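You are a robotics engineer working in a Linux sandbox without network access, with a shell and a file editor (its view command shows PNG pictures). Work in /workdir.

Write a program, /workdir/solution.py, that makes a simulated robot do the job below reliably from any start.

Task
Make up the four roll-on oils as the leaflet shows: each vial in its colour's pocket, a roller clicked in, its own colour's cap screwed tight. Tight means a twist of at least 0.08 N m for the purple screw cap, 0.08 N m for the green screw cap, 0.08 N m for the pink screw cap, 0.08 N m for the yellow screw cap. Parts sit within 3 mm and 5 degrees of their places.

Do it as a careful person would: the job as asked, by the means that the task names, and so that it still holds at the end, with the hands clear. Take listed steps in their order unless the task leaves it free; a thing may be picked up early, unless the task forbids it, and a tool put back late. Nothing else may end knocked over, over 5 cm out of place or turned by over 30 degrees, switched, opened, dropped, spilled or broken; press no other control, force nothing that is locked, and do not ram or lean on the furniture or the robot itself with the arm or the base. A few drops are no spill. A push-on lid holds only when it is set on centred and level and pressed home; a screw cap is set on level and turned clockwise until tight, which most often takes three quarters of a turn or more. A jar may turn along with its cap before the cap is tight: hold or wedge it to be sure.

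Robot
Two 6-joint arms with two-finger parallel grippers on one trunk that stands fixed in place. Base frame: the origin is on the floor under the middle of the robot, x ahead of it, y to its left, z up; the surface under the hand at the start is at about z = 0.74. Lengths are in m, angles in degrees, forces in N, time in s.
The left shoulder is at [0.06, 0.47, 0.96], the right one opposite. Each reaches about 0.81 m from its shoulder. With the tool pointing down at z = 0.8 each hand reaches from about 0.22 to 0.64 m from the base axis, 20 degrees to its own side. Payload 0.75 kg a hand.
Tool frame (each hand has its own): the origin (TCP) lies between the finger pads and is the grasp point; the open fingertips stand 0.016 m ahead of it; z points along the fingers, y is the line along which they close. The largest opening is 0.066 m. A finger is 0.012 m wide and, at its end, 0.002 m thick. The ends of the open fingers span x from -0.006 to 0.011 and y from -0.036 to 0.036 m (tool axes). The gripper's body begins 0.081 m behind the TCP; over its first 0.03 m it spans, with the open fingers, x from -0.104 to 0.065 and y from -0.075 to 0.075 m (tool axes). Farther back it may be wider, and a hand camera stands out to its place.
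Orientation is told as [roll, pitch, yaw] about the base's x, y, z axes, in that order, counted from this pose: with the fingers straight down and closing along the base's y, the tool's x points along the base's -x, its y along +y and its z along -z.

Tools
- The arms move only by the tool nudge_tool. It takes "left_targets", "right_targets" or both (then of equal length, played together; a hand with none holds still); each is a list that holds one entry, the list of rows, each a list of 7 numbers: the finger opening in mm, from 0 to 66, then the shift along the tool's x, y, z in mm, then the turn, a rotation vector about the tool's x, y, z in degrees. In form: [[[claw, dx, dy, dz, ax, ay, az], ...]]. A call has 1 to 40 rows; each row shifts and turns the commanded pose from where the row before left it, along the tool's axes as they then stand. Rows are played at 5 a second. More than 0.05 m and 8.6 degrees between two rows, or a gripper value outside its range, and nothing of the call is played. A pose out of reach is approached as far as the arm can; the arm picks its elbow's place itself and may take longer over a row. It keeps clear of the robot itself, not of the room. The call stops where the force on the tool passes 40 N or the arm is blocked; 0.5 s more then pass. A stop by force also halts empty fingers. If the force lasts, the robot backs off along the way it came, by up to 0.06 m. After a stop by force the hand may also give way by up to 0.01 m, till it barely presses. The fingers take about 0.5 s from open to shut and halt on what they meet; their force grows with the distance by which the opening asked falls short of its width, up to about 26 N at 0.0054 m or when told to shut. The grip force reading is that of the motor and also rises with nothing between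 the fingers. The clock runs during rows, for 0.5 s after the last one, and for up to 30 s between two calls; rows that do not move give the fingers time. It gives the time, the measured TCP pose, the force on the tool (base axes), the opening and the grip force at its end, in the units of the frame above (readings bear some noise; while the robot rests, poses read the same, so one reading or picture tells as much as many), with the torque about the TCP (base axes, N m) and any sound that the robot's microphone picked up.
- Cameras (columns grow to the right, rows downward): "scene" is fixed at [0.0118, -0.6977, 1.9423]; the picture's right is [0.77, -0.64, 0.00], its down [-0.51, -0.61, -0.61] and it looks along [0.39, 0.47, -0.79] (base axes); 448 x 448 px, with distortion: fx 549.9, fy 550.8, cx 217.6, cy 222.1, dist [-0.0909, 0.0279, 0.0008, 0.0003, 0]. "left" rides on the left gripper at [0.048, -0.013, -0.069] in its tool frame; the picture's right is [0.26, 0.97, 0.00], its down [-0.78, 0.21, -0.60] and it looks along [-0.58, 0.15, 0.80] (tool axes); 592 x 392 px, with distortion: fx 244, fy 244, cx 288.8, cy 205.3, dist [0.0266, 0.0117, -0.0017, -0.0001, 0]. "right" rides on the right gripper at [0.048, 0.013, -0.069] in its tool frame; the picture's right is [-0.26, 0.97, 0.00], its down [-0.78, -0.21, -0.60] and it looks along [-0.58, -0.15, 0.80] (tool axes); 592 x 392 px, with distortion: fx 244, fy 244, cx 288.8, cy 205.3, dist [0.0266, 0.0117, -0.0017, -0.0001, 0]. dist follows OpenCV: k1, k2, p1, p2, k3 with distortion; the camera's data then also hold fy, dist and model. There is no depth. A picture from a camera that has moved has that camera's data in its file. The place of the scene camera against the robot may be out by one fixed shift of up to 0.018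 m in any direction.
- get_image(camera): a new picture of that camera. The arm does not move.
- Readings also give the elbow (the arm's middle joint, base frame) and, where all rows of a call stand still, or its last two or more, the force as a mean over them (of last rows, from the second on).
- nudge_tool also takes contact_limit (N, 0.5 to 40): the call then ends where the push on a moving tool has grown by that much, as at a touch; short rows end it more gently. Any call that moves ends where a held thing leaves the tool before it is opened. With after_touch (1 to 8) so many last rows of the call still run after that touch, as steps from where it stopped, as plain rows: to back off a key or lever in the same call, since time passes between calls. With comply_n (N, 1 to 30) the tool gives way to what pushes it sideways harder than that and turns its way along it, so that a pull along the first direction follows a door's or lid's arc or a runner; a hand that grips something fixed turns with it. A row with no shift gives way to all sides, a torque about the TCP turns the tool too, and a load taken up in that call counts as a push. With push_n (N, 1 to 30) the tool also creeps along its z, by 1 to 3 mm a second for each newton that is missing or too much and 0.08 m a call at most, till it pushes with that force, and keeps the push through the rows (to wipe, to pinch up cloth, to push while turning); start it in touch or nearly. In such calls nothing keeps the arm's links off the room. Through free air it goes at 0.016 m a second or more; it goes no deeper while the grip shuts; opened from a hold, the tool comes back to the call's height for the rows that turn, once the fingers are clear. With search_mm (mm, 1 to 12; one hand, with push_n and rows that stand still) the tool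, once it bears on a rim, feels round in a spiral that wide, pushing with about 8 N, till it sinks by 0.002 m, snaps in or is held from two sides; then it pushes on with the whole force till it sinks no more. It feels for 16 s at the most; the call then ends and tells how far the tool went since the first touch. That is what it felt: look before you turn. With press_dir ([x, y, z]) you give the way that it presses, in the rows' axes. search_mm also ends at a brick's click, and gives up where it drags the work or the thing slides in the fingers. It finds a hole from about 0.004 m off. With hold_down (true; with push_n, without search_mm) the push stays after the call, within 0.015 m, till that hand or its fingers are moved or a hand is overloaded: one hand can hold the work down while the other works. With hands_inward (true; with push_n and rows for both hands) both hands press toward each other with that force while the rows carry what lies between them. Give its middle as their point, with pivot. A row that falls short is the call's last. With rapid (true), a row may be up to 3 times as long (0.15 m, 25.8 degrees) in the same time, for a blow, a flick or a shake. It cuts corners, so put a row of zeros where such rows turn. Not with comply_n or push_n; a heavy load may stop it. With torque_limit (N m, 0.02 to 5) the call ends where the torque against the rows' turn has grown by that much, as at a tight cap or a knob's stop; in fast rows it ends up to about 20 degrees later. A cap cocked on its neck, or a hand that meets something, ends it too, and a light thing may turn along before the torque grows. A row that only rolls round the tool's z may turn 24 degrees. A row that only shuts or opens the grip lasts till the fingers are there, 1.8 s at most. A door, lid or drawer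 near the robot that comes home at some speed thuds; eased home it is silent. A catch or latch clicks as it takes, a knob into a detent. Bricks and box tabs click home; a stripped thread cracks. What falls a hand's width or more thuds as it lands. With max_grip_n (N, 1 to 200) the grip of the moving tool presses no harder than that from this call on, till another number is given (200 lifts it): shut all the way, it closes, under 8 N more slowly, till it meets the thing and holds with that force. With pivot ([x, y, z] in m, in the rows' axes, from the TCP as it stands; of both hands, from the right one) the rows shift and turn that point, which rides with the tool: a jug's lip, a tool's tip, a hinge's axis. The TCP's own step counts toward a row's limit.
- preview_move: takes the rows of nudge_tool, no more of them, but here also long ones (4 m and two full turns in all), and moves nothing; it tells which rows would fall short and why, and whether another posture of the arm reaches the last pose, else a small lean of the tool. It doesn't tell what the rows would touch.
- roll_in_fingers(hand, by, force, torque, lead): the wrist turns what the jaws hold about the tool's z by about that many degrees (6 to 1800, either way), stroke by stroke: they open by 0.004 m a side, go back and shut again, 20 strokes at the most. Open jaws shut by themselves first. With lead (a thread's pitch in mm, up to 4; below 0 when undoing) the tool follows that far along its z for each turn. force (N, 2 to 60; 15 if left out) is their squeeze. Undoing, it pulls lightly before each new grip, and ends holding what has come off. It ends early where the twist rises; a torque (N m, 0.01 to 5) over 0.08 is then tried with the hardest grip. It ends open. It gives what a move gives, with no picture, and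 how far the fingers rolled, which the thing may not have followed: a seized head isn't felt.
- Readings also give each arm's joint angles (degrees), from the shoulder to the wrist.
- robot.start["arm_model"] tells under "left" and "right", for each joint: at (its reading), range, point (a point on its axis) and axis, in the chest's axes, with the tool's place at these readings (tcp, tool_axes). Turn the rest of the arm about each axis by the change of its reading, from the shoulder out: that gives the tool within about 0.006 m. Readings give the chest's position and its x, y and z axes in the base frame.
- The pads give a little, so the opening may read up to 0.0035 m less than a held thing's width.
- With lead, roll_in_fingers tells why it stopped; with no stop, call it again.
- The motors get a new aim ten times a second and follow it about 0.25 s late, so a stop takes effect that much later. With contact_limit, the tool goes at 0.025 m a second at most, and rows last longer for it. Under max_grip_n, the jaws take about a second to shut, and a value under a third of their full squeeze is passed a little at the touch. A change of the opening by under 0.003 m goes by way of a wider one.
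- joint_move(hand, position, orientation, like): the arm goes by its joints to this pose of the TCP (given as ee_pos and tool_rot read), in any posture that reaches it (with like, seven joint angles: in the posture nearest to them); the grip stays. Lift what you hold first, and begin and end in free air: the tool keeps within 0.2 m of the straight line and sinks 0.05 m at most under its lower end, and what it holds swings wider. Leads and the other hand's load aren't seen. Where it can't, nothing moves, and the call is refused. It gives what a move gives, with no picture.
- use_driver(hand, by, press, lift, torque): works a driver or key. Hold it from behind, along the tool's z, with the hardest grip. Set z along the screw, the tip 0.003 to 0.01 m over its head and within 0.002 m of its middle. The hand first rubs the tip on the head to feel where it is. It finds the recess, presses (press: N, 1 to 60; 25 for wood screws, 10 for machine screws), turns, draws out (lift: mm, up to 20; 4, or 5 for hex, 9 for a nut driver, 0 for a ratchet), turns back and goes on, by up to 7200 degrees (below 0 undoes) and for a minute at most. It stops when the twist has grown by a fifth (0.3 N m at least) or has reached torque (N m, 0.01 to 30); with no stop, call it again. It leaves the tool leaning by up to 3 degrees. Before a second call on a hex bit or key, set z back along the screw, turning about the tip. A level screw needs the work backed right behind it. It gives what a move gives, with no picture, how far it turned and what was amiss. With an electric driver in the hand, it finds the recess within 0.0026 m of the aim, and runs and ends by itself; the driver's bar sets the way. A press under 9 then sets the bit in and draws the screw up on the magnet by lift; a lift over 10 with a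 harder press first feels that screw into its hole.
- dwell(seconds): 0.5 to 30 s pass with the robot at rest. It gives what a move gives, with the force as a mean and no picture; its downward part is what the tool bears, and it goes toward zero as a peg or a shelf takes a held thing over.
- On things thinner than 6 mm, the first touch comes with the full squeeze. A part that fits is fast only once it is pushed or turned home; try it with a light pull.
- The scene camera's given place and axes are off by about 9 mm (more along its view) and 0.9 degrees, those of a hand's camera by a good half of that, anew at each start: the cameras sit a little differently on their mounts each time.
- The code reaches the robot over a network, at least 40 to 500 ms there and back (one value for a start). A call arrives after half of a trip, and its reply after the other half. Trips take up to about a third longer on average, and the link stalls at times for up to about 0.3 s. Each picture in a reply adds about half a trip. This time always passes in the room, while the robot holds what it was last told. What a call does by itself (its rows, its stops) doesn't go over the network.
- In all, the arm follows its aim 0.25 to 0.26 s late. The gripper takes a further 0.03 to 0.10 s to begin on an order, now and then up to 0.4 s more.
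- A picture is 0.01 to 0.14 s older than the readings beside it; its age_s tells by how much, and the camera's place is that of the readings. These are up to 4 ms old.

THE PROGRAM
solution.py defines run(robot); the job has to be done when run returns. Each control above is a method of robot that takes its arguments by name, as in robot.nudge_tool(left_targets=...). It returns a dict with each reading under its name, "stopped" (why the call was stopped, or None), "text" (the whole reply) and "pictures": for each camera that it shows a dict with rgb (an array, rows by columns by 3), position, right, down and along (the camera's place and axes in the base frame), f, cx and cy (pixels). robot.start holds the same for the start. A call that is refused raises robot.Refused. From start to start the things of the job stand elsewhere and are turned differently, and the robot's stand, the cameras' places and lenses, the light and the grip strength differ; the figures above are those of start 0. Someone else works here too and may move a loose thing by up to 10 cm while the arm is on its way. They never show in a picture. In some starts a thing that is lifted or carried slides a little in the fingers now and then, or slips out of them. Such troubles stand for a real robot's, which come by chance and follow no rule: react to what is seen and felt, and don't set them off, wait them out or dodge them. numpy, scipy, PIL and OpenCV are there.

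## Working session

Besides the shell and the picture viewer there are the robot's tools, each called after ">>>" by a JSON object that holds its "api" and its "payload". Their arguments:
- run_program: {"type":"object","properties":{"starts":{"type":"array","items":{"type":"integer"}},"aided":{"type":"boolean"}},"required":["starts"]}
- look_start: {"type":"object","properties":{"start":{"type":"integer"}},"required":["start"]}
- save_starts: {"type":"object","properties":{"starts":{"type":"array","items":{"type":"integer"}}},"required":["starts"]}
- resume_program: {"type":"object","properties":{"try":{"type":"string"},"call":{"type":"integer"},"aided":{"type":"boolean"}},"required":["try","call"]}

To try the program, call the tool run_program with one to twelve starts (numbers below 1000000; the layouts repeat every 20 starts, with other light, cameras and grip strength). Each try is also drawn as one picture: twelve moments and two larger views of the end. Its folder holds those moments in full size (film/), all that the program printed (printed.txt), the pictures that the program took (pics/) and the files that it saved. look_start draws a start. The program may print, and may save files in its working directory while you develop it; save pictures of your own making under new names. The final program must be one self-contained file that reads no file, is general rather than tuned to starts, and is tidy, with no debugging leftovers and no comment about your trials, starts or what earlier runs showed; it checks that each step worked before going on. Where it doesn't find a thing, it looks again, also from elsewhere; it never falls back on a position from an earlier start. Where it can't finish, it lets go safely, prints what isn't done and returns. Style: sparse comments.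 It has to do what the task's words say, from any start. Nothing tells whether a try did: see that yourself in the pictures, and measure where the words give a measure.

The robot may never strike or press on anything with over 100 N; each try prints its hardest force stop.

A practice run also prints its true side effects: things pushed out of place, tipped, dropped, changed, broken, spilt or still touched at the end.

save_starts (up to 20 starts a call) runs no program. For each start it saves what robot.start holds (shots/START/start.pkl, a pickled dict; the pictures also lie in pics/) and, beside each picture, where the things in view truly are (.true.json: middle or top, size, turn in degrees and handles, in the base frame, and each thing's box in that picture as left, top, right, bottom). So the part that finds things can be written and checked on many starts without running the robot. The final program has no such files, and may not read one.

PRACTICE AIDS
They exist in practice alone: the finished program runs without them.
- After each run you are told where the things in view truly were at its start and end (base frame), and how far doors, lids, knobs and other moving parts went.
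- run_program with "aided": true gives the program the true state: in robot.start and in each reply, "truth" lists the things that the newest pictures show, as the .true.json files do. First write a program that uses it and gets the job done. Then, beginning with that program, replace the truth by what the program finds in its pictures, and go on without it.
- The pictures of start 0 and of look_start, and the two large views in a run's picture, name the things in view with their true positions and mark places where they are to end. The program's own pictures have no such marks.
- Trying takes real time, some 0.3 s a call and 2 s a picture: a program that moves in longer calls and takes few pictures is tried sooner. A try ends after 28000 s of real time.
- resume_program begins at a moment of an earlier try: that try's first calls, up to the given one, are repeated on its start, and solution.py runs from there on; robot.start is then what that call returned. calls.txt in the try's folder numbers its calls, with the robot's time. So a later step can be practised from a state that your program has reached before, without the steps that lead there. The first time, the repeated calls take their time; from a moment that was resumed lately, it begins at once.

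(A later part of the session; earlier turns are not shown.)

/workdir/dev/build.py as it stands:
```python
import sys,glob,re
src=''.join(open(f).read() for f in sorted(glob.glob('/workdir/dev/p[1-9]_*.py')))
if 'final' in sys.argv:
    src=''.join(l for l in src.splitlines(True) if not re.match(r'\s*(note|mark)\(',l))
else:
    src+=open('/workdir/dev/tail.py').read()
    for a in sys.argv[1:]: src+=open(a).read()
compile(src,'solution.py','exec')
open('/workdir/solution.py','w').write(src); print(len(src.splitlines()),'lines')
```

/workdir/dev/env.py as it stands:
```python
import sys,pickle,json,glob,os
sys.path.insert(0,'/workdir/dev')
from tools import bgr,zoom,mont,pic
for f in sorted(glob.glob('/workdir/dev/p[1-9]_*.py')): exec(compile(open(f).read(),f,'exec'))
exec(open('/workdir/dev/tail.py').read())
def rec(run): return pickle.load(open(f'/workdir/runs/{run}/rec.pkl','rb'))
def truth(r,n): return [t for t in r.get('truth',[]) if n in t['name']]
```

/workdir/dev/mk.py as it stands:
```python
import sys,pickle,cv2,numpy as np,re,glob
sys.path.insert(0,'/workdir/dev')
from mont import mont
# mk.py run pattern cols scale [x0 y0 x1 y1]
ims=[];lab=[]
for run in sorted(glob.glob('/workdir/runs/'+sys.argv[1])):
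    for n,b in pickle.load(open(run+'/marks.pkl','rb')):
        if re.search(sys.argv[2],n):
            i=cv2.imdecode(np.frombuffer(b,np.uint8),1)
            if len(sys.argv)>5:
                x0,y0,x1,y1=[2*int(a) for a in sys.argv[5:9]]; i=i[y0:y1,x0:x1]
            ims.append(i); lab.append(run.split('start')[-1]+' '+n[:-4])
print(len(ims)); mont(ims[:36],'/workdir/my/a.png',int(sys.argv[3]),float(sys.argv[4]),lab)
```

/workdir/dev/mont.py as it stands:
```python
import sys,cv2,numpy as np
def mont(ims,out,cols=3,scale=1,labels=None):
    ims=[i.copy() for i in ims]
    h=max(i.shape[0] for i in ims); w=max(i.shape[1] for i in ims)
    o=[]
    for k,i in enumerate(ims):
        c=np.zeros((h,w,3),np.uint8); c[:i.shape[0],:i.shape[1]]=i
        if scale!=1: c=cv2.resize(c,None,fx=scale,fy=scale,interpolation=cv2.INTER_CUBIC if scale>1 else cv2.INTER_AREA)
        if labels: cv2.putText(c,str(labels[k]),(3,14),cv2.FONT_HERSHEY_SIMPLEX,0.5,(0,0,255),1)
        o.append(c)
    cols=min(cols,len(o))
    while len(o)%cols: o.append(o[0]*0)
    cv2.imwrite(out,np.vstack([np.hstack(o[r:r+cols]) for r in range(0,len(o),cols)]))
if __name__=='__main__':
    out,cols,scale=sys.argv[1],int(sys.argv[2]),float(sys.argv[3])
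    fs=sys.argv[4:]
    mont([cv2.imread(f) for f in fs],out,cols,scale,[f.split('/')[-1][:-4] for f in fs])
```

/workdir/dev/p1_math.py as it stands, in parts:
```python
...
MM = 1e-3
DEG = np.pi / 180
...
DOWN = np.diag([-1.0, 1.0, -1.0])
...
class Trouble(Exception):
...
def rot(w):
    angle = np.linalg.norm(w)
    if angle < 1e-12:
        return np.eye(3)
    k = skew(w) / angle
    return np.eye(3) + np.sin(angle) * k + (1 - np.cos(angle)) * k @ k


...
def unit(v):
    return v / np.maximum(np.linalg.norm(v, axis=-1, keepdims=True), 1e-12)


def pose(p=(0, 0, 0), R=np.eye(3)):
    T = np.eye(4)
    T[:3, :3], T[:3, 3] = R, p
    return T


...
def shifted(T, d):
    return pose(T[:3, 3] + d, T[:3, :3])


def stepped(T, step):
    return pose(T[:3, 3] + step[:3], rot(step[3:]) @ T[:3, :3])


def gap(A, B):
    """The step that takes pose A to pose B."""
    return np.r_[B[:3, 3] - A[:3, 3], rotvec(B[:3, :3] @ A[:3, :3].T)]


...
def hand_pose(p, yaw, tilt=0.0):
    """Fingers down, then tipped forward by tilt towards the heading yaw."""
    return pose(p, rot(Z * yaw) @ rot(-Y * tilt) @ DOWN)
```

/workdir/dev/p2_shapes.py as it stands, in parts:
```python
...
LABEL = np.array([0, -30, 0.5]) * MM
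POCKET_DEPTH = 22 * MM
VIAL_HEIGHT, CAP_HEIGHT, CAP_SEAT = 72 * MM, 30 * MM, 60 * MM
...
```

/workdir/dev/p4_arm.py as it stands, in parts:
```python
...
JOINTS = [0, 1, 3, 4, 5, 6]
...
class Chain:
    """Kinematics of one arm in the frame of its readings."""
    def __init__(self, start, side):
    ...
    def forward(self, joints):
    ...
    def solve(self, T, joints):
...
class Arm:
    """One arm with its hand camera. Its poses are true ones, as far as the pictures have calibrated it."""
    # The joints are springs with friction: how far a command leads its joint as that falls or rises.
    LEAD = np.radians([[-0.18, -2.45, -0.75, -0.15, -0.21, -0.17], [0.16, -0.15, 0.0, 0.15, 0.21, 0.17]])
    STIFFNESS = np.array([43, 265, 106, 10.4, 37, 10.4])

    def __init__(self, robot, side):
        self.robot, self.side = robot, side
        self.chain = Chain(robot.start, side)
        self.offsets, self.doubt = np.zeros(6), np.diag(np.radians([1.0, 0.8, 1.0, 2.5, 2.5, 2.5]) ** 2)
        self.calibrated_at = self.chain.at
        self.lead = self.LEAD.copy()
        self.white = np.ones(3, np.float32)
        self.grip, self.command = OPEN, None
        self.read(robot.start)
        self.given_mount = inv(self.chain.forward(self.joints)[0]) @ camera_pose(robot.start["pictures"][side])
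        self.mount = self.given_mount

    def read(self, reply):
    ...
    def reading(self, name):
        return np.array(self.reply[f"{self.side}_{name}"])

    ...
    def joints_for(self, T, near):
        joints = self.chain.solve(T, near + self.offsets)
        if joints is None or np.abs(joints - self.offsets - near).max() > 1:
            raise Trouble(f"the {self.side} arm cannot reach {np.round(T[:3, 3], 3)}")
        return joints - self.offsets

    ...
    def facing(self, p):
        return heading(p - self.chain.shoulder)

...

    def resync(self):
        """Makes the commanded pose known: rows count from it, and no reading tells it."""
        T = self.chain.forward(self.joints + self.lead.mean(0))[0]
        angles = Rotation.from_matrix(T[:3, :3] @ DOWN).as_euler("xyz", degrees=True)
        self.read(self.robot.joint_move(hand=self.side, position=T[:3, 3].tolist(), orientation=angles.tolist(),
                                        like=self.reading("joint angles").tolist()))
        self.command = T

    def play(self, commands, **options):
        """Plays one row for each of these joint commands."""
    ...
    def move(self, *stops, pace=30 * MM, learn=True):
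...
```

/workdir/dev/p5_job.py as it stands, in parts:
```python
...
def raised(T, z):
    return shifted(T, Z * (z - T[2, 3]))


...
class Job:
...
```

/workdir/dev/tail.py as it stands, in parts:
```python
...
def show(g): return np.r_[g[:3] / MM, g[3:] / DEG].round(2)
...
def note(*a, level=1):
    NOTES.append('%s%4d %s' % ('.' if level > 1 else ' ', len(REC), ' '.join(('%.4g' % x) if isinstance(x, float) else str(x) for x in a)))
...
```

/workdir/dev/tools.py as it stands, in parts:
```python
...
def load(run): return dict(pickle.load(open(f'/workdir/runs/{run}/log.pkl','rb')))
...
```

```bash
cd /workdir; cat runs/011_start13/notes.txt | cut -c1-170
```

```text
.   2 move right miss [-0.5   1.1   0.3   0.06 -0.08  0.09] [-0.15  0.03  0.01 -0.    0.06 -0.06] [1. 1. 0. 1. 0. 0.]
    3 sh n1 [-0.02  0.04 -0.04  0.   -0.1  -0.02]
    4 sh n1 [ 0.   -0.02  0.06 -0.1  -0.24  0.05]
    5 sh n1 [-0.03  0.01 -0.03 -0.    0.03 -0.03]
    6 sh n1 [ 0.04  0.01 -0.09 -0.11  0.08  0.08]
    7 sh n1 [ 0.02 -0.01 -0.1   0.11  0.02 -0.03]
    8 sh n1 [ 0.04 -0.05 -0.07  0.    0.02  0.04]
    9 sh n1 [ 0.05 -0.03 -0.11 -0.    0.25  0.06]
   10 sh n1 [ 0.04 -0.08 -0.02 -0.11  0.1  -0.01]
   11 sh n6 [ 0.13 -0.09 -0.04 -0.11  0.13  0.07]
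   12 sh n6 [ 0.08 -0.14 -0.01  0.11  0.05  0.04]
   13 sh n6 [ 0.04 -0.09 -0.11 -0.11  0.09  0.08]
   14 sh n6 [ 0.01 -0.11 -0.12  0.    0.13  0.01]
   15 sh n6 [ 0.07 -0.13 -0.07 -0.1  -0.01  0.11]
   16 sh n6 [ 0.05 -0.13 -0.11 -0.11  0.14  0.09]
   17 sh n6 [ 0.01 -0.12 -0.12  0.01 -0.06  0.01]
   18 sh n6 [ 0.04 -0.1  -0.18 -0.11  0.17  0.09]
   19 all n1 [1.83 0.43 2.18 1.91 1.48 1.8 ]
   20 all n1 [-1.82 -1.46 -0.97 -1.97 -1.9  -1.85]
   21 all n1 [2.26 0.44 2.55 1.62 1.09 2.33]
   22 all n1 [-1.59 -0.95 -1.3  -2.01 -1.98 -1.4 ]
   23 all n1 [1.91 1.01 1.75 1.92 1.82 1.88]
   24 all n1 [-1.92 -1.02 -1.51 -1.84 -2.1  -1.91]
   25 all n1 [1.9  0.91 1.49 1.91 1.77 1.88]
   26 all n1 [-1.81 -0.88 -1.92 -1.98 -1.44 -1.76]
   27 all n6 [1.96 0.99 1.5  1.69 2.1  1.93]
   28 all n6 [-1.93 -0.7  -2.15 -1.84 -1.67 -1.92]
   29 all n6 [1.96 0.63 1.67 1.89 1.79 1.65]
   30 all n6 [-1.86 -0.99 -1.61 -1.85 -1.83 -1.85]
   31 all n6 [2.05 0.96 1.41 1.7  1.71 2.01]
   32 all n6 [-1.98 -0.8  -2.06 -1.93 -1.68 -2.03]
   33 all n6 [1.82 0.7  1.75 1.79 1.73 1.84]
   34 all n6 [-1.94 -0.68 -1.91 -1.99 -1.63 -1.67]
```

```bash
cd /workdir; cat > dev/x2.py <<'EOF'

def experiment(robot):
    arm=Arm(robot,'right'); arm.resync(); arm.move(hand_pose([.4,-.2,.92],.7),learn=False)
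    q0=arm.joints; c=q0+arm.lead.mean(0)
    u=np.r_[1,.7,-1,1,1,1]*DEG
    for name,steps in(('tiny',[.1]),('small',[.3]),('mid',[1.]),('mid10',[.1]*10),('back',[-1,1.3]),('back+tail',[-1,1.1,.1,.1]),('slowback',[-.2]*5+[.1]*13)):
        c=q0+arm.lead.mean(0)-u*6; arm.play([c]*2); c1=c+u*3; arm.play(list(np.linspace(c,c1,8))+[c1]*2); c=c1
        E=[]
        for k in range(12):
            cs=[]
            for s in steps: c=c+u*s; cs.append(c)
            arm.play(cs+[c]*3)
            E.append(np.r_[show(gap(arm.chain.forward(c-np.where(u>0,arm.LEAD[1],arm.LEAD[0]))[0],arm.pose)),(c-arm.joints)/DEG])
        E=np.array(E); note(name,'step mm',np.linalg.norm(arm.chain.forward(c)[1][:3]@u)*1000,'sd',np.diff(E,axis=0).std(0)/1.41,'mean',E.mean(0)[6:])
EOF
python3 dev/build.py dev/x2.py
```

```text
1006 lines
```

>>> {"api": "run_program", "payload": {"starts": [13], "aided": true}}

```text
start 13: the program ran to its end; ended at 222 s after 100 calls; force stops 0; side effects: none; picture: runs/012_start13/film.png
truly, at the start (base frame, m): slate filling block middle [0.562, -0.074, 0.754], turned -84.0 degrees; lavender oil vial middle [0.607, 0.193, 0.784], turned -99.0 degrees; mint oil vial middle [0.542, 0.294, 0.784], turned -99.0 degrees; rose oil vial middle [0.621, 0.282, 0.784], turned -99.0 degrees; lemon oil vial middle [0.528, 0.205, 0.784], turned -99.0 degrees; roller ball middle [0.606, -0.323, 0.764], turned -97.0 degrees; purple screw cap middle [0.514, -0.413, 0.763], turned -97.0 degrees; roller ball middle [0.599, -0.372, 0.764], turned -97.0 degrees; green screw cap middle [0.527, -0.31, 0.763], turned -97.0 degrees; roller ball middle [0.593, -0.422, 0.764], turned -97.0 degrees; pink screw cap middle [0.507, -0.464, 0.763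], turned -97.0 degrees; roller ball middle [0.587, -0.471, 0.764], turned -97.0 degrees; yellow screw cap middle [0.52, -0.361, 0.763], turned -97.0 degrees; roller board middle [0.547, -0.391, 0.751], turned -97.0 degrees
truly, at the end (base frame, m): slate filling block middle [0.562, -0.074, 0.754], turned -84.0 degrees; lavender oil vial middle [0.607, 0.193, 0.784], turned -99.0 degrees; mint oil vial middle [0.542, 0.294, 0.784], turned -99.0 degrees; rose oil vial middle [0.621, 0.282, 0.784], turned -99.0 degrees; lemon oil vial middle [0.528, 0.205, 0.784], turned -99.0 degrees; roller ball middle [0.606, -0.323, 0.764], turned -97.0 degrees; purple screw cap middle [0.514, -0.413, 0.763], turned -97.0 degrees; roller ball middle [0.599, -0.372, 0.764], turned -97.0 degrees; green screw cap middle [0.527, -0.31, 0.763], turned -97.0 degrees; roller ball middle [0.593, -0.422, 0.764], turned -97.0 degrees; pink screw cap middle [0.507, -0.464, 0.763], turned -97.0 degrees; roller ball middle [0.587, -0.471, 0.764], turned -97.0 degrees; yellow screw cap middle [0.52, -0.361, 0.763], turned -97.0 degrees; roller board middle [0.547, -0.391, 0.751], turned -97.0 degrees; roll-on set leaflet middle [0.776, -0.131, 0.873], turned -86.0 degrees
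```

```bash
cd /workdir; cat runs/012_start13/notes.txt | cut -c1-200
```

```text
.   2 move right miss [ 0.6   0.3   0.3  -0.08 -0.06 -0.01] [-0.03 -0.1   0.21  0.11 -0.11 -0.07] [1. 1. 0. 0. 0. 0.]
   16 tiny step mm 10.88 sd [0.3  0.31 0.24 0.06 0.16 0.1  0.05 0.05 0.09 0.12 0.16 0.08] mean [ 0.04 -0.23 -0.58  0.23  0.03  0.11]
   30 small step mm 11.02 sd [0.39 0.58 0.19 0.08 0.19 0.14 0.1  0.08 0.13 0.17 0.17 0.11] mean [-0.03 -0.06 -0.81  0.19  0.11  0.05]
   44 mid step mm 11.34 sd [0.3  0.54 0.28 0.13 0.11 0.18 0.07 0.13 0.22 0.09 0.22 0.22] mean [-0.09  0.01 -0.97  0.29  0.29  0.02]
   58 mid10 step mm 11.34 sd [0.34 0.42 0.41 0.11 0.14 0.09 0.08 0.06 0.09 0.16 0.08 0.13] mean [-0.17 -0.11 -0.66  0.26  0.03 -0.09]
   72 back step mm 11.02 sd [0.41 0.42 0.28 0.07 0.11 0.2  0.09 0.1  0.14 0.13 0.11 0.29] mean [-0.    0.03 -0.78  0.24 -0.    0.07]
   86 back+tail step mm 11.02 sd [0.56 0.27 0.39 0.14 0.11 0.18 0.06 0.12 0.16 0.14 0.17 0.2 ] mean [-0.15  0.07 -0.89  0.26  0.12 -0.07]
  100 slowback step mm 11.02 sd [0.64 0.4  0.68 0.15 0.18 0.17 0.09 0.11 0.27 0.21 0.27 0.21] mean [-0.48  0.   -0.57  0.42 -0.28 -0.46]
```

```bash
cd /workdir; cat > dev/c1.py <<'EOF'
exec(open('/workdir/dev/env.py').read())
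np.set_printoptions(precision=3)
for j in range(6):
  A=[];y=[]
  for run in ('009_start13','009_start3'):
    st,_=rec(run); D=pickle.load(open(f'runs/{run}/D.pkl','rb'))
    for side in ('left','right'):
        ch=Chain(st,side)
        for sd,q0,qt,c,ri,q1,q2,path in D:
            if sd!=side or ri[j]==.5: continue
            d=2*ri[j]-1
            if abs(path[-1][j]-path[0][j])<.5*DEG: continue
            s=np.sign(np.diff(path[:,j]));
            if (s!=s[-1]).any(): continue
            T,J=ch.forward(q1); lt=-J[2,j]
            A.append([1,d,lt,d*lt]); y.append((c-q1)[j]/DEG)
  A=np.array(A);y=np.array(y)
  for cols in ([0,1],[1,2],[2,3],[0,1,2],[0,1,2,3]):
    k=np.linalg.lstsq(A[:,cols],y,rcond=None)[0]; print(j,len(y),cols,k,'rms %.3f'%(y-A[:,cols]@k).std(),A[:,2].min().round(2),A[:,2].max().round(2))
EOF
python3 dev/c1.py
```

```text
0 59 [0, 1] [0.019 0.113] rms 0.094 -0.0 -0.0
0 59 [1, 2] [0.111 0.   ] rms 0.094 -0.0 -0.0
0 59 [2, 3] [0. 0.] rms 0.146 -0.0 -0.0
0 59 [0, 1, 2] [0.019 0.113 0.   ] rms 0.094 -0.0 -0.0
0 59 [0, 1, 2, 3] [0.019 0.113 0.    0.   ] rms 0.094 -0.0 -0.0
1 111 [0, 1] [-1.479  1.237] rms 0.232 0.43 0.59
1 111 [1, 2] [ 1.232 -2.822] rms 0.195 0.43 0.59
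1 111 [2, 3] [-2.818  2.342] rms 0.201 0.43 0.59
1 111 [0, 1, 2] [-0.075  1.232 -2.68 ] rms 0.195 0.43 0.59
1 111 [0, 1, 2, 3] [ 0.108  0.707 -3.027  1.002] rms 0.190 0.43 0.59
2 131 [0, 1] [-0.474  0.454] rms 0.347 0.26 0.35
2 131 [1, 2] [ 0.444 -1.512] rms 0.351 0.26 0.35
2 131 [2, 3] [-1.49   1.428] rms 0.351 0.26 0.35
2 131 [0, 1, 2] [-0.873  0.461  1.285] rms 0.346 0.26 0.35
2 131 [0, 1, 2, 3] [-1.004  0.742  1.691 -0.9  ] rms 0.345 0.26 0.35
3 61 [0, 1] [0.034 0.126] rms 0.169 -0.01 0.03
3 61 [1, 2] [ 0.123 -1.243] rms 0.168 -0.01 0.03
3 61 [2, 3] [-11.161  -6.545] rms 0.186 -0.01 0.03
3 61 [0, 1, 2] [ 0.037  0.112 -2.052] rms 0.168 -0.01 0.03
3 61 [0, 1, 2, 3] [ 0.023  0.108 -3.258 -2.373] rms 0.167 -0.01 0.03
4 133 [0, 1] [0.074 0.248] rms 0.331 0.0 0.08
4 133 [1, 2] [0.233 1.135] rms 0.333 0.0 0.08
4 133 [2, 3] [1.51  5.306] rms 0.360 0.0 0.08
4 133 [0, 1, 2] [ 0.102  0.246 -0.943] rms 0.330 0.0 0.08
4 133 [0, 1, 2, 3] [ 0.118  0.279 -1.565 -1.167] rms 0.329 0.0 0.08
5 84 [0, 1] [0.011 0.187] rms 0.241 -0.0 0.0
5 84 [1, 2] [    0.179 -5068.596] rms 0.232 -0.0 0.0
5 84 [2, 3] [-4445.017  6887.766] rms 0.284 -0.0 0.0
5 84 [0, 1, 2] [    0.039     0.182 -6342.317] rms 0.231 -0.0 0.0
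5 84 [0, 1, 2, 3] [    0.038     0.179 -6121.391   684.921] rms 0.231 -0.0 0.0
```

```bash
cd /workdir; python3 - <<'EOF'
s=open('dev/p4_arm.py').read()
a=s.index('    # The joints are springs'); b=s.index('    def __init__(self, robot, side)')
s=s[:a]+'''    STIFFNESS = np.array([43, 265, 106, 10.4, 37, 10.4])

'''+s[b:]
s=s.replace("        self.lead = self.LEAD.copy()\n","        self.bias = np.zeros(6)\n")
a=s.index('    def resync(')
s=s[:a]+'''    def command_for(self, joints, way=0, force=np.zeros(3)):
        """The joints are springs with friction: the command leads them by their sag, drag and load."""
        J = self.chain.forward(joints)[1]
        lever = -J[2, 1]
        sag = np.radians([0, -2.82 * lever, -0.47, 0.03, 0.07, 0])
        drag = np.radians([0.12, 0.7 + lever, 0.43, 0.13, 0.23, 0.18])
        return joints + self.bias + sag + way * drag + J[:3].T @ force / self.STIFFNESS

    def resync(self):
        """Makes the commanded pose known: rows count from it, and no reading tells it."""
        self.bias = np.zeros(6)
        T = self.chain.forward(self.command_for(self.joints))[0]
        angles = Rotation.from_matrix(T[:3, :3] @ DOWN).as_euler("xyz", degrees=True)
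        self.read(self.robot.joint_move(hand=self.side, position=T[:3, 3].tolist(), orientation=angles.tolist(),
                                        like=self.reading("joint angles").tolist()))
        self.command = T

    def play(self, commands, **options):
        """Plays one row for each of these joint commands."""
        rows = []
        for joints in commands:
            step = gap(self.command, self.chain.forward(joints)[0])
            count = int(max(np.linalg.norm(step[:3]) / 0.048, np.linalg.norm(step[3:]) / (8.3 * DEG))) + 1
            for _ in range(count):
                row = np.r_[step[:3] @ self.command[:3, :3] / MM, step[3:] @ self.command[:3, :3] / DEG] / count
                rows.append([self.grip / MM, *row.round(4).tolist()])
                self.command = stepped(self.command, step / count)
        for first in range(0, len(rows), 40):
            self.read(self.robot.nudge_tool(**{self.side + "_targets": [rows[first:first + 40]]}, **options))
            if self.reply["stopped"]:
                stopped = self.reply["stopped"]
                note("STOPPED", self.side, stopped)
                self.resync()
                raise Trouble(f"the {self.side} arm was stopped: {stopped}")

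    def follow(self, path, force=np.zeros(3)):
        """The commands that take the joints along a path, and the way in which each goes at its end."""
        way, commands = np.zeros(6), []
        for before, joints in zip(path, path[1:]):
            way = np.where(np.abs(joints - before) > 0.004 * DEG, np.sign(joints - before), way)
            if not commands:
                commands.append(self.command_for(before, way, force))
            commands.append(self.command_for(joints, way, force))
        return commands + commands[-1:] * 2, way

    def path(self, stops, pace):
        """Joints along straight lines through these poses, a row apart, gently begun and ended."""
        poses = [self.pose, *stops]
        steps = [gap(a, b) for a, b in zip(poses, poses[1:])]
        ends = np.cumsum([0] + [max(np.linalg.norm(s[:3]), np.linalg.norm(s[3:]) * 0.25, 1e-9) for s in steps])
        count = int(np.ceil(1.3 * ends[-1] / pace))
        share = np.arange(1, count + 1) / count
        path = [self.joints]
        for at in (share - 0.5 * np.sin(2 * np.pi * share) / (2 * np.pi)) * ends[-1]:
            k = min(np.searchsorted(ends, at), len(steps)) - 1
            T = stepped(poses[k], steps[k] * np.interp(at, ends[k:k + 2], [0, 1]))
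            path.append(self.joints_for(T, path[-1]))
        return path

    def move(self, *stops, pace=30 * MM, learn=True):
        path = self.path(stops, pace)
        commands, way = self.follow(path)
        self.play(commands + [self.command_for(path[-1])])
        miss = path[-1] - self.joints
        note("move", self.side, "miss", show(gap(stops[-1], self.pose)), np.degrees(miss), way, np.degrees(self.bias), level=2)
        if learn:
            self.bias = np.clip(self.bias + 0.3 * miss * min(1, 0.5 * DEG / np.abs(miss).max()), -DEG, DEG)

    def settle(self, *stops, pace=30 * MM, within=0.8 * MM):
        self.move(*stops, pace=pace)
        for _ in range(4):
            miss = gap(self.pose, stops[-1])
            if max(np.linalg.norm(miss[:2]), abs(miss[2]), np.linalg.norm(miss[3:]) * 0.06) < within:
                break
            self.move(stops[-1], pace=5 * MM)

    def haul(self, stops):
        """Moves against a level drag, which it learns from how far it falls short."""
        force = 4 * unit((stops[-1] - self.pose)[:3, 3] * [1, 1, 0])
        for T in stops:
            path = self.path([T], 12 * MM)
            self.play(self.follow(path, force)[0])
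            J = self.chain.forward(self.joints)[1][:2]
            force[:2] += 0.7 * np.linalg.solve(J @ (J / self.STIFFNESS).T, gap(self.pose, T)[:2])
            force *= min(1, 14 / np.linalg.norm(force))
            note("haul", show(gap(T, self.pose)), force, self.reading("contact_force"))
        self.relax(4)

    def relax(self, rows=2, **options):
        self.play([self.command_for(self.joints)] * rows, **options)

    def set_grip(self, opening, rows=4, **options):
        self.grip = opening
        self.read(self.robot.nudge_tool(**{self.side + "_targets": [[[opening / MM] + [0] * 6] * rows]}, **options))
'''
open('dev/p4_arm.py','w').write(s)
EOF
python3 dev/build.py
```

```text
995 lines
```

>>> {"api": "run_program", "payload": {"starts": [13], "aided": true}}

```text
start 13: the program ran to its end; ended at 334 s after 186 calls; force stops 0; side effects: none; picture: runs/013_start13/film.png
truly, at the start (base frame, m): slate filling block middle [0.562, -0.074, 0.754], turned -84.0 degrees; lavender oil vial middle [0.607, 0.193, 0.784], turned -99.0 degrees; mint oil vial middle [0.542, 0.294, 0.784], turned -99.0 degrees; rose oil vial middle [0.621, 0.282, 0.784], turned -99.0 degrees; lemon oil vial middle [0.528, 0.205, 0.784], turned -99.0 degrees; roller ball middle [0.606, -0.323, 0.764], turned -97.0 degrees; purple screw cap middle [0.514, -0.413, 0.763], turned -97.0 degrees; roller ball middle [0.599, -0.372, 0.764], turned -97.0 degrees; green screw cap middle [0.527, -0.31, 0.763], turned -97.0 degrees; roller ball middle [0.593, -0.422, 0.764], turned -97.0 degrees; pink screw cap middle [0.507, -0.464, 0.763], turned -97.0 degrees; roller ball middle [0.587, -0.471, 0.764], turned -97.0 degrees; yellow screw cap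 middle [0.52, -0.361, 0.763], turned -97.0 degrees; roller board middle [0.547, -0.391, 0.751], turned -97.0 degrees
truly, at the end (base frame, m): slate filling block middle [0.361, -0.051, 0.754], turned -158.0 degrees; lavender oil vial middle [0.438, -0.028, 0.788], turned -158.0 degrees; mint oil vial middle [0.389, -0.049, 0.788], turned -159.0 degrees; rose oil vial middle [0.338, -0.069, 0.788], turned -158.0 degrees; lemon oil vial middle [0.288, -0.09, 0.788], turned -158.0 degrees; roller ball middle [0.606, -0.323, 0.764], turned -97.0 degrees; purple screw cap middle [0.514, -0.413, 0.763], turned -97.0 degrees; roller ball middle [0.599, -0.372, 0.764], turned -97.0 degrees; green screw cap middle [0.527, -0.31, 0.763], turned -97.0 degrees; roller ball middle [0.593, -0.422, 0.764], turned -97.0 degrees; pink screw cap middle [0.507, -0.464, 0.763], turned -97.0 degrees; roller ball middle [0.587, -0.471, 0.764], turned -97.0 degrees; yellow screw cap middle [0.52, -0.361, 0.763], turned -97.0 degrees; roller board middle [0.547, -0.391, 0.751], turned -97.0 degrees; oil bottle board middle [0.564, 0.245, 0.744], turned -99.0 degrees
```

```bash
cd /workdir; grep -v '^\.' runs/013_start13/notes.txt | cut -c1-170 | head -75
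```

```text
    7 mount left 0.98 [ 2.8  -5.89  6.15  0.38 -0.41  0.07]
   14 mount right 0.985 [ 0.94 -4.13  5.95 -0.04 -0.17  0.08]
   16   block 1 197 298 [-2.96  5.28  8.61  2.68  5.69  3.1 ]
   16    calibrate right miss [-9.25 -1.67 -6.12] sd [11.67  2.73  2.8 ] [0.42 0.29 0.26] offsets [ 0.    1.13  0.56 -4.85 -5.37 -1.01]
   16 block at [ 0.6  -0.09] -85.93 spare -0.2035
   16 drag 0.01286 yellow [ 0.27 -0.08  0.77]
   18   block 0 238 249 [ -4.63   1.09 -12.19  -0.56  -3.25  -0.01]
   18    calibrate right miss [12.61  0.44  4.4 ] sd [1.22 0.4  0.4 ] [0.32 0.13 0.25] offsets [ 0.   -0.69  1.89 -2.99 -2.62  0.23]
   18 block at [ 0.58 -0.08] -87.44 spare -0.1877
   18 drag 0.01228 yellow [ 0.29 -0.09  0.77]
   20   block 0 198 203 [-0.6  -0.3  -1.9  -0.17 -1.18  0.  ]
   20    calibrate right miss [1.93 0.1  1.41] sd [0.7  0.26 0.28] [0.32 0.17 0.25] offsets [ 0.   -0.86  1.97 -1.78 -2.02 -3.66]
   26 haul [-11.95  10.04   3.15   0.99   1.74  -0.16] [-2.2   0.91  0.  ] [ 6.5 -4.4  0.6]
   27 haul [-4.6   8.8   6.3   1.44  0.27  0.24] [-2.22  0.06  0.  ] [10.1  1.9  0.9]
   28 haul [-0.43  6.73 10.37  1.36 -0.32 -0.13] [-2.9  -1.03  0.  ] [11.4  4.7  1.5]
   29 haul [ 3.27 -0.61 10.93  0.61 -0.45 -0.45] [-3.48 -1.27  0.  ] [11.2  2.2  3.4]
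   30 haul [ 1.93  1.47 11.16  0.68 -0.51 -0.35] [-3.96 -1.73  0.  ] [12.5  3.5  4.9]
   31 haul [-0.38  0.18  9.75  0.59  0.13 -0.56] [-3.92 -1.74  0.  ] [11.8  2.6  4. ]
   32 haul [-0.56 -0.6   9.67  0.55  0.13 -0.91] [-3.78 -1.57  0.  ] [11.9  2.5  4. ]
   33 haul [-2.47  1.93  9.48  0.88  0.33 -0.45] [-3.55 -1.83  0.  ] [10.1  0.5  7.9]
   34 haul [-2.37  2.03  9.38  0.88  0.33 -0.55] [-3.33 -2.13  0.  ] [ 5.1 -4.6 15.2]
   35 haul [-2.27  2.06  9.1   0.78  0.17 -0.65] [-3.13 -2.43  0.  ] [ 3.8 -2.5 17.3]
   40   block 0 261 270 [ 8.42  1.31 -0.59  0.19 -0.72  3.07]
   40    calibrate right miss [ 0.78 -0.39  0.73] sd [2.27 0.66 0.64] [0.53 0.5  0.23] offsets [ 0.   -0.7   1.46 -1.38 -1.2  -3.24]
   40 block at [ 0.36 -0.06] -157.9 spare 0.004696
   43   block 0 229 311 [ 2.06  9.08 -0.78  1.13 -1.5  -3.34]
   43    calibrate left miss [ 0.76 -0.93  1.47] sd [11.53  2.8   2.66] [0.37 0.26 0.22] offsets [ 0.   -0.06 -0.05  1.68  0.04  0.35]
   45    calibrate left miss [ 2.74 -0.52 -0.2 ] sd [1.51 0.48 0.53] [1.78 0.57 0.54] offsets [ 0.   -0.05 -0.21  1.9  -0.04  0.38]
   45   vial yellow 153 159 [525.22 198.09 747.22] -11.85
   47    calibrate left miss [ 1.06 -0.64 -1.06] sd [2.22 0.99 0.6 ] [1.56 0.53 0.58] offsets [ 0.   -0.03 -0.26  1.56 -0.63  1.22]
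   47   vial yellow 113 139 [531.5  200.96 748.44] -10.18
   49    calibrate left miss [-1.91  0.05 -0.07] sd [1.37 0.51 0.41] [1.51 0.51 0.54] offsets [ 0.    0.11 -0.33  1.55 -0.63  1.21]
   49   vial yellow 128 144 [530.19 201.22 749.09] -11.02
   52 grip 0.0232 24.7
   54   held 86 110 [ 0.44  0.38 -1.37  0.14  0.21  0.17] 0.0232
   60   held 74 110 [-0.09 -0.01  0.14  0.45 -0.02  0.7 ] 0.0232
   60   block 0 94 183 [ 5.2  -3.02  2.52 -0.21 -0.22  0.89]
   60   block 1 102 185 [-12.79  -3.54   0.45  -1.25   0.64  -3.55]
   60   block 1 83 184 [ 1.33 -1.79  1.8  -0.04 -0.15  4.12]
   60   block 1 24 152 [-8.36 -4.03 -3.44 -0.13  0.87 -4.19]
   60 over 0.066 [ 0.37 -0.57  0.37 -0.21  0.06 -0.68]
   66   held 73 111 [-0.27  0.67  0.3  -1.25 -0.19 -1.3 ] 0.0232
   66   block 0 78 181 [ 4.37  1.    1.95 -2.32 -1.41 -0.4 ]
   66   block 1 118 195 [ 6.08  1.77  4.04  1.95 -1.3   2.02]
   66   block 1 191 193 [ 3.88  4.36  1.47 -0.26 -0.88  4.32]
   66    calibrate left miss [-1.46  0.24  0.89] sd [2.79 0.79 0.81] [0.32 0.18 0.14] offsets [ 0.    0.08 -0.36  1.9  -0.05  2.15]
   66 over 0.02 [-4.93  3.97 -1.04  0.31  0.1   0.27]
   69   held 72 111 [-0.04  0.04 -0.03 -0.05 -0.1   0.08] 0.0232
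   69   block 0 174 178 [-0.21 -0.17  0.01 -0.1   0.01  0.03]
   69    calibrate left miss [-0.01  0.11 -0.01] sd [0.6  0.23 0.19] [0.31 0.17 0.13] offsets [ 0.    0.07 -0.35  1.84  0.01  2.2 ]
   69 over 0.004 [-0.02  0.92 -0.21  0.09 -0.04 -0.21]
   75   held 74 111 [ 0.01  0.03 -0.02 -0.09 -0.   -0.08] 0.0232
   75   block 0 174 177 [ 0.15  0.18 -0.14 -0.05 -0.02 -0.  ]
   75    calibrate left miss [0.14 0.05 0.03] sd [0.32 0.14 0.12] [0.31 0.17 0.13] offsets [ 0.    0.05 -0.33  1.83  0.04  2.22]
   75 over 0.004 [ 0.52 -0.1  -0.19 -0.18 -0.23  0.05]
   76 in [ 1.31 -1.47  6.42 -0.64 -0.12 -0.12] [-1.3  4.1  5.6]
   77   held 54 80 [-0.22  1.33  0.34 -2.24  0.15 -1.95] 0.0232
   80   block 0 231 239 [-0.32 -0.31  0.16 -0.02  0.07 -0.05]
   80    calibrate left miss [-0.17  0.01 -0.07] sd [0.88 0.25 0.24] [0.33 0.17 0.14] offsets [ 0.    0.03 -0.27  1.8  -0.    2.18]
   80 seated yellow 54 93 [-3.52  3.84  5.62 -2.48 -0.25  6.8 ]
   83    calibrate left miss [ 5.33  0.83 -0.98] sd [1.57 0.66 0.58] [1.9  0.56 0.57] offsets [ 0.    0.11 -0.71  0.89 -0.02  3.32]
   83   vial green 116 122 [547.76 291.23 746.44] -9.154
   85    calibrate left miss [-2.05 -0.04 -0.32] sd [2.14 0.69 0.62] [1.55 0.52 0.57] offsets [ 0.    0.17 -0.6   0.86 -0.17  3.35]
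   85   vial green 127 140 [547.59 291.94 749.12] -9.04
   87    calibrate left miss [-1.71  0.04 -0.15] sd [1.28 0.45 0.41] [1.51 0.51 0.54] offsets [ 0.    0.26 -0.61  0.82 -0.22  3.35]
   87   vial green 128 141 [546.52 291.98 749.07] -9.261
   93 grip 0.023 24.8
   95   held 94 113 [-0.06 -0.11 -1.5  -0.35  0.01 -0.48] 0.023
  101   held 76 113 [-0.07  0.67  0.38 -1.19  0.14 -1.36] 0.023
  101   block 0 124 128 [ 3.93 -1.48  0.14 -0.29 -0.37  0.54]
  101    calibrate left miss [-0.13  0.32  0.38] sd [2.63 0.8  0.85] [0.41 0.29 0.24] offsets [ 0.    0.23 -0.61  0.81  0.18  3.66]
  101 over 0.066 [-3.72  1.11 -2.84  0.73  0.13  1.39]
  104   held 82 115 [-0.3  -0.01  0.22  0.45 -0.28  0.78] 0.023
  104   block 0 153 153 [-0.25  0.12  0.3  -0.03 -0.02  0.01]
  104    calibrate left miss [-0.32  0.03  0.01] sd [0.88 0.34 0.34] [0.33 0.18 0.15] offsets [ 0.    0.27 -0.65  0.8   0.2   3.67]
```

```bash
cd /workdir; cat > dev/replay.py <<'EOF'
exec(open('/workdir/dev/env.py').read())
class End(BaseException): pass
class Fake:
    class Refused(Exception): pass
    def __init__(s,run,upto=None,hook=None): s.start,s.R=rec(run); s.k=0; s.upto=upto or len(s.R); s.hook=hook
    def __getattr__(s,name):
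        def call(**kw):
            if s.k>=s.upto: raise End()
            n,k,r=s.R[s.k]
            if n!=name: print('diverged at',s.k,n,name); raise End()
            s.k+=1; return r
        return call
def commands(run,side):
    """tracked commanded pose after each call"""
    st,R=rec(run); T=None; out=[]
    for n,kw,r in R:
        if n=='joint_move' and kw['hand']==side: T=pose(kw['position'],Rotation.from_euler('xyz',kw['orientation'],degrees=True).as_matrix()@DOWN)
        for row in kw.get(side+'_targets',[[]])[0]: T=T@pose(np.array(row[1:4])*MM,rot(np.array(row[4:])*DEG))
        out.append(T)
    return out
def rd(r,side): return pose(r[side+'_ee_pos'],Rotation.from_euler('xyz',r[side+'_tool_rot'],degrees=True).as_matrix()@DOWN)
EOF
cat > dev/c3.py <<'EOF'
exec(open('/workdir/dev/replay.py').read())
for run,rng in(('008_start13',range(25,32)),('013_start13',range(25,35))):
    st,R=rec(run); C=commands(run,'right'); ch=Chain(st,'right')
    for k in rng:
        r=R[k][2]; q=np.radians(r['right_joint angles'])[JOINTS]; qc=ch.solve(C[k],q); J=ch.forward(q)[1]
        tau=-J.T@np.r_[r['right_contact_force'],r['right_torque']]
        print(k,(qc-q)/DEG,tau,r['right_contact_force'],r['right_torque'])
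EOF
python3 dev/c3.py; python3 dev/mk.py 013_start13 'm00(16|60|66|77|80)_.*(block|seated|held)' 3 .45
```

```text
25 [ 0.81 -2.42 -0.08  0.73  0.41 -0.  ] [1.92 1.41 2.73 0.65 1.94 0.03] [10.2, 2.6, -0.6] [-0.08, 0.01, 0.03]
26 [ 1.25 -1.75  0.48  0.9  -0.07  0.06] [2.94 2.9  3.27 0.93 1.51 0.03] [9.4, 0.2, 2.9] [-0.11, 0.06, 0.03]
27 [ 1.15 -0.84  0.53  1.11  0.4  -0.16] [3.39 5.48 5.68 1.08 2.29 0.07] [12.7, 2.0, 6.7] [-0.12, 0.01, 0.06]
28 [ 1.4  -0.34  1.23  0.73  0.57  0.16] [3.22 7.18 7.72 0.95 3.08 0.02] [15.0, 5.1, 9.0] [-0.12, -0.06, 0.01]
29 [1.9  0.4  1.38 1.44 0.34 0.25] [5.44 8.21 8.31 1.67 2.94 0.04] [17.9, 2.0, 11.9] [-0.13, 0.02, 0.04]
30 [ 2.05  1.2   1.17  1.14  0.54 -0.7 ] [ 4.85  9.53  8.33  1.21  2.6  -0.13] [14.7, 1.6, 16.1] [0.07, -0.09, -0.14]
31 [ 2.78  1.54  1.99  1.45  0.4  -0.71] [ 7.33 13.9  11.2   1.93  3.01 -0.17] [20.2, 0.4, 25.9] [-0.04, -0.03, -0.17]
25 [ 1.47 -2.43  0.01  1.29  0.14 -0.29] [ 4.29  1.    1.15  1.36  0.73 -0.03] [6.5, -4.4, 0.6] [0.04, -0.11, -0.04]
26 [ 1.06 -2.36  0.38  0.38  0.08  0.15] [ 2.63  2.1   3.14  0.77  1.79 -0.02] [10.1, 1.9, 0.9] [-0.08, 0.05, -0.02]
27 [ 0.86 -1.94  0.77  0.33  0.11  0.21] [2.   2.87 4.4  0.61 2.35 0.03] [11.4, 4.7, 1.5] [-0.06, 0.0, 0.03]
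28 [ 1.33 -1.54  0.78  0.73  0.13  0.11] [3.03 3.4  4.33 0.99 1.93 0.05] [11.2, 2.2, 3.4] [-0.11, 0.02, 0.05]
29 [ 1.26 -1.44  0.99  1.14  0.19 -0.09] [3.27 4.35 5.38 1.08 2.26 0.05] [12.5, 3.5, 4.9] [-0.12, -0.04, 0.04]
30 [ 1.5  -1.3   0.74  0.82  0.2  -0.25] [ 3.61  3.59  4.66  1.08  1.98 -0.06] [11.8, 2.6, 4.0] [-0.08, -0.07, -0.07]
31 [ 1.61 -1.04  0.58  1.06  0.28 -0.29] [ 3.81  3.4   4.47  1.19  1.86 -0.01] [11.9, 2.5, 4.0] [-0.08, -0.06, -0.01]
32 [ 1.51 -1.13  0.66  0.71  0.13 -0.05] [ 3.78  4.39  3.97  1.18  1.15 -0.01] [10.1, 0.5, 7.9] [-0.17, -0.03, -0.01]
33 [ 1.07  1.16 -0.08  0.45  0.26  0.31] [ 3.    6.33  2.84  0.93 -0.22 -0.01] [5.1, -4.6, 15.2] [-0.22, 0.02, -0.01]
34 [ 0.78  1.06 -0.05  0.49  0.3  -0.09] [ 2.06  7.51  3.82  0.51  0.06 -0.05] [3.8, -2.5, 17.3] [-0.12, 0.09, -0.04]
8
```

View /workdir/my/a.png

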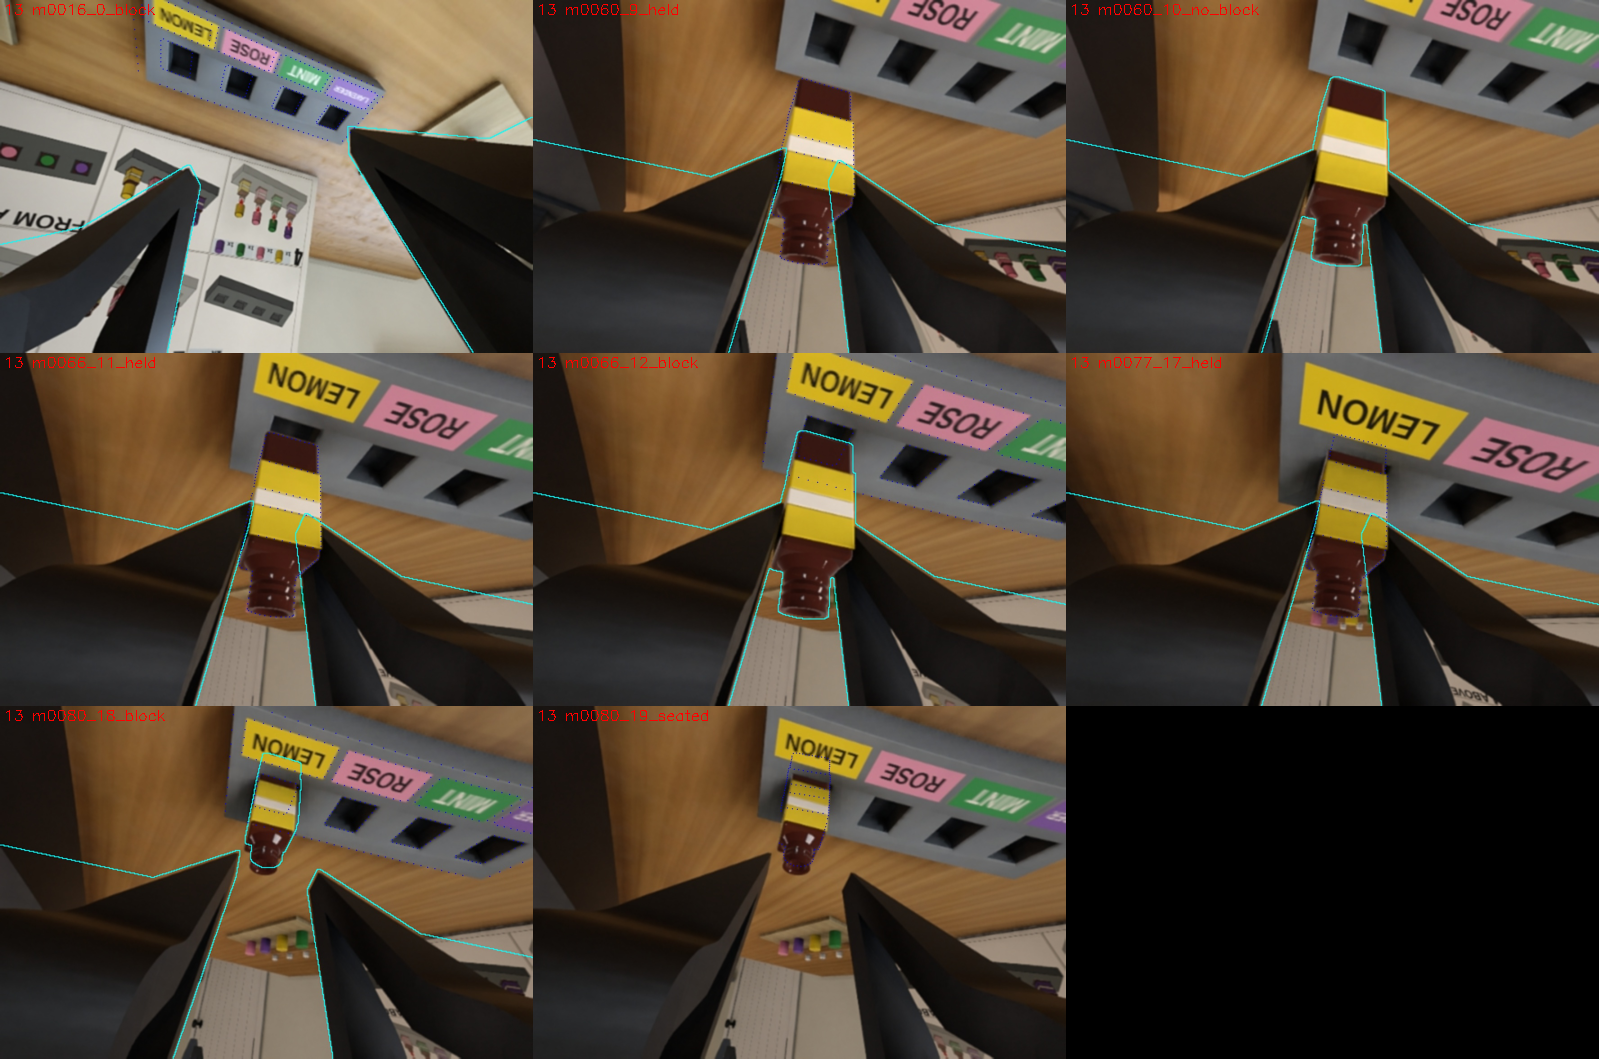

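```bash
cd /workdir; sed -i 's/STIFFNESS = np.array(\[43, 265, 106, 10.4, 37, 10.4\])/STIFFNESS = np.array([150, 280, 250, 70, 300, 30])/' dev/p4_arm.py; sed -i 's/POCKET_DEPTH = 22 \* MM/POCKET_DEPTH = 16 * MM/' dev/p2_shapes.py; cat > dev/x3.py <<'EOF'

def experiment(robot):
    job=Job(robot); rng=np.random.default_rng(0); D=[]
    arm=job.right; arm.resync(); arm.grip=0
    for p in ([.42,-.17],[.36,-.12]):
        p=np.r_[p,.756]; T=hand_pose(p,arm.facing(p))
        arm.move(raised(T,.88)); arm.move(raised(T,.78)); arm.move(raised(T,.762),pace=4*MM)
        for k in range(8):
            arm.move(shifted(arm.pose,-Z*4*MM),pace=2*MM,learn=False)
            z=arm.pose[2,3]; note('down',z*1000,arm.reading('contact_force'))
            if k and last-z<1*MM: break
            last=z
        q=arm.joints; T0=arm.pose; way=np.array([0,1,1,0,0,0]); c=arm.command_for(q)
        for F in ([0,0,-5],[0,0,-10],[0,0,-15],[0,0,-20],[5,0,-20],[0,5,-20],[-5,0,-20],[0,-5,-20],[0,0,-20],[0,0,-10],[0,0,0]):
            c1=arm.command_for(q,way,np.array(F,float)); arm.play(list(np.linspace(c,c1,5)[1:])+[c1]*4); c=c1
            J=arm.chain.forward(arm.joints)[1]; tau=-J.T@np.r_[arm.reading('mean force'),arm.reading('torque')]
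            note(F,arm.reading('mean force'),show(gap(T0,arm.pose)),(c1-arm.command_for(arm.joints))/DEG,tau)
        arm.relax(); arm.move(raised(T,.85),learn=False)
EOF
python3 dev/build.py dev/x3.py
```

```text
1013 lines
```

>>> {"api": "run_program", "payload": {"starts": [13], "aided": true}}

```text
start 13: the program ran to its end; ended at 85 s after 39 calls; force stops 0; side effects: none; picture: runs/014_start13/film.png
truly, at the start (base frame, m): slate filling block middle [0.562, -0.074, 0.754], turned -84.0 degrees; lavender oil vial middle [0.607, 0.193, 0.784], turned -99.0 degrees; mint oil vial middle [0.542, 0.294, 0.784], turned -99.0 degrees; rose oil vial middle [0.621, 0.282, 0.784], turned -99.0 degrees; lemon oil vial middle [0.528, 0.205, 0.784], turned -99.0 degrees; roller ball middle [0.606, -0.323, 0.764], turned -97.0 degrees; purple screw cap middle [0.514, -0.413, 0.763], turned -97.0 degrees; roller ball middle [0.599, -0.372, 0.764], turned -97.0 degrees; green screw cap middle [0.527, -0.31, 0.763], turned -97.0 degrees; roller ball middle [0.593, -0.422, 0.764], turned -97.0 degrees; pink screw cap middle [0.507, -0.464, 0.763], turned -97.0 degrees; roller ball middle [0.587, -0.471, 0.764], turned -97.0 degrees; yellow screw cap middle [0.52, -0.361, 0.763], turned -97.0 degrees; roller board middle [0.547, -0.391, 0.751], turned -97.0 degrees
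truly, at the end (base frame, m): slate filling block middle [0.562, -0.074, 0.754], turned -84.0 degrees; lavender oil vial middle [0.607, 0.193, 0.784], turned -99.0 degrees; mint oil vial middle [0.542, 0.294, 0.784], turned -99.0 degrees; rose oil vial middle [0.621, 0.282, 0.784], turned -99.0 degrees; lemon oil vial middle [0.528, 0.205, 0.784], turned -99.0 degrees; roller ball middle [0.606, -0.323, 0.764], turned -97.0 degrees; purple screw cap middle [0.514, -0.413, 0.763], turned -97.0 degrees; roller ball middle [0.599, -0.372, 0.764], turned -97.0 degrees; green screw cap middle [0.527, -0.31, 0.763], turned -97.0 degrees; roller ball middle [0.593, -0.422, 0.764], turned -97.0 degrees; pink screw cap middle [0.507, -0.464, 0.763], turned -97.0 degrees; roller ball middle [0.587, -0.471, 0.764], turned -97.0 degrees; yellow screw cap middle [0.52, -0.361, 0.763], turned -97.0 degrees; roller board middle [0.547, -0.391, 0.751], turned -97.0 degrees; roll-on set leaflet middle [0.776, -0.131, 0.873], turned -86.0 degrees; oil bottle board middle [0.564, 0.245, 0.744], turned -99.0 degrees
```

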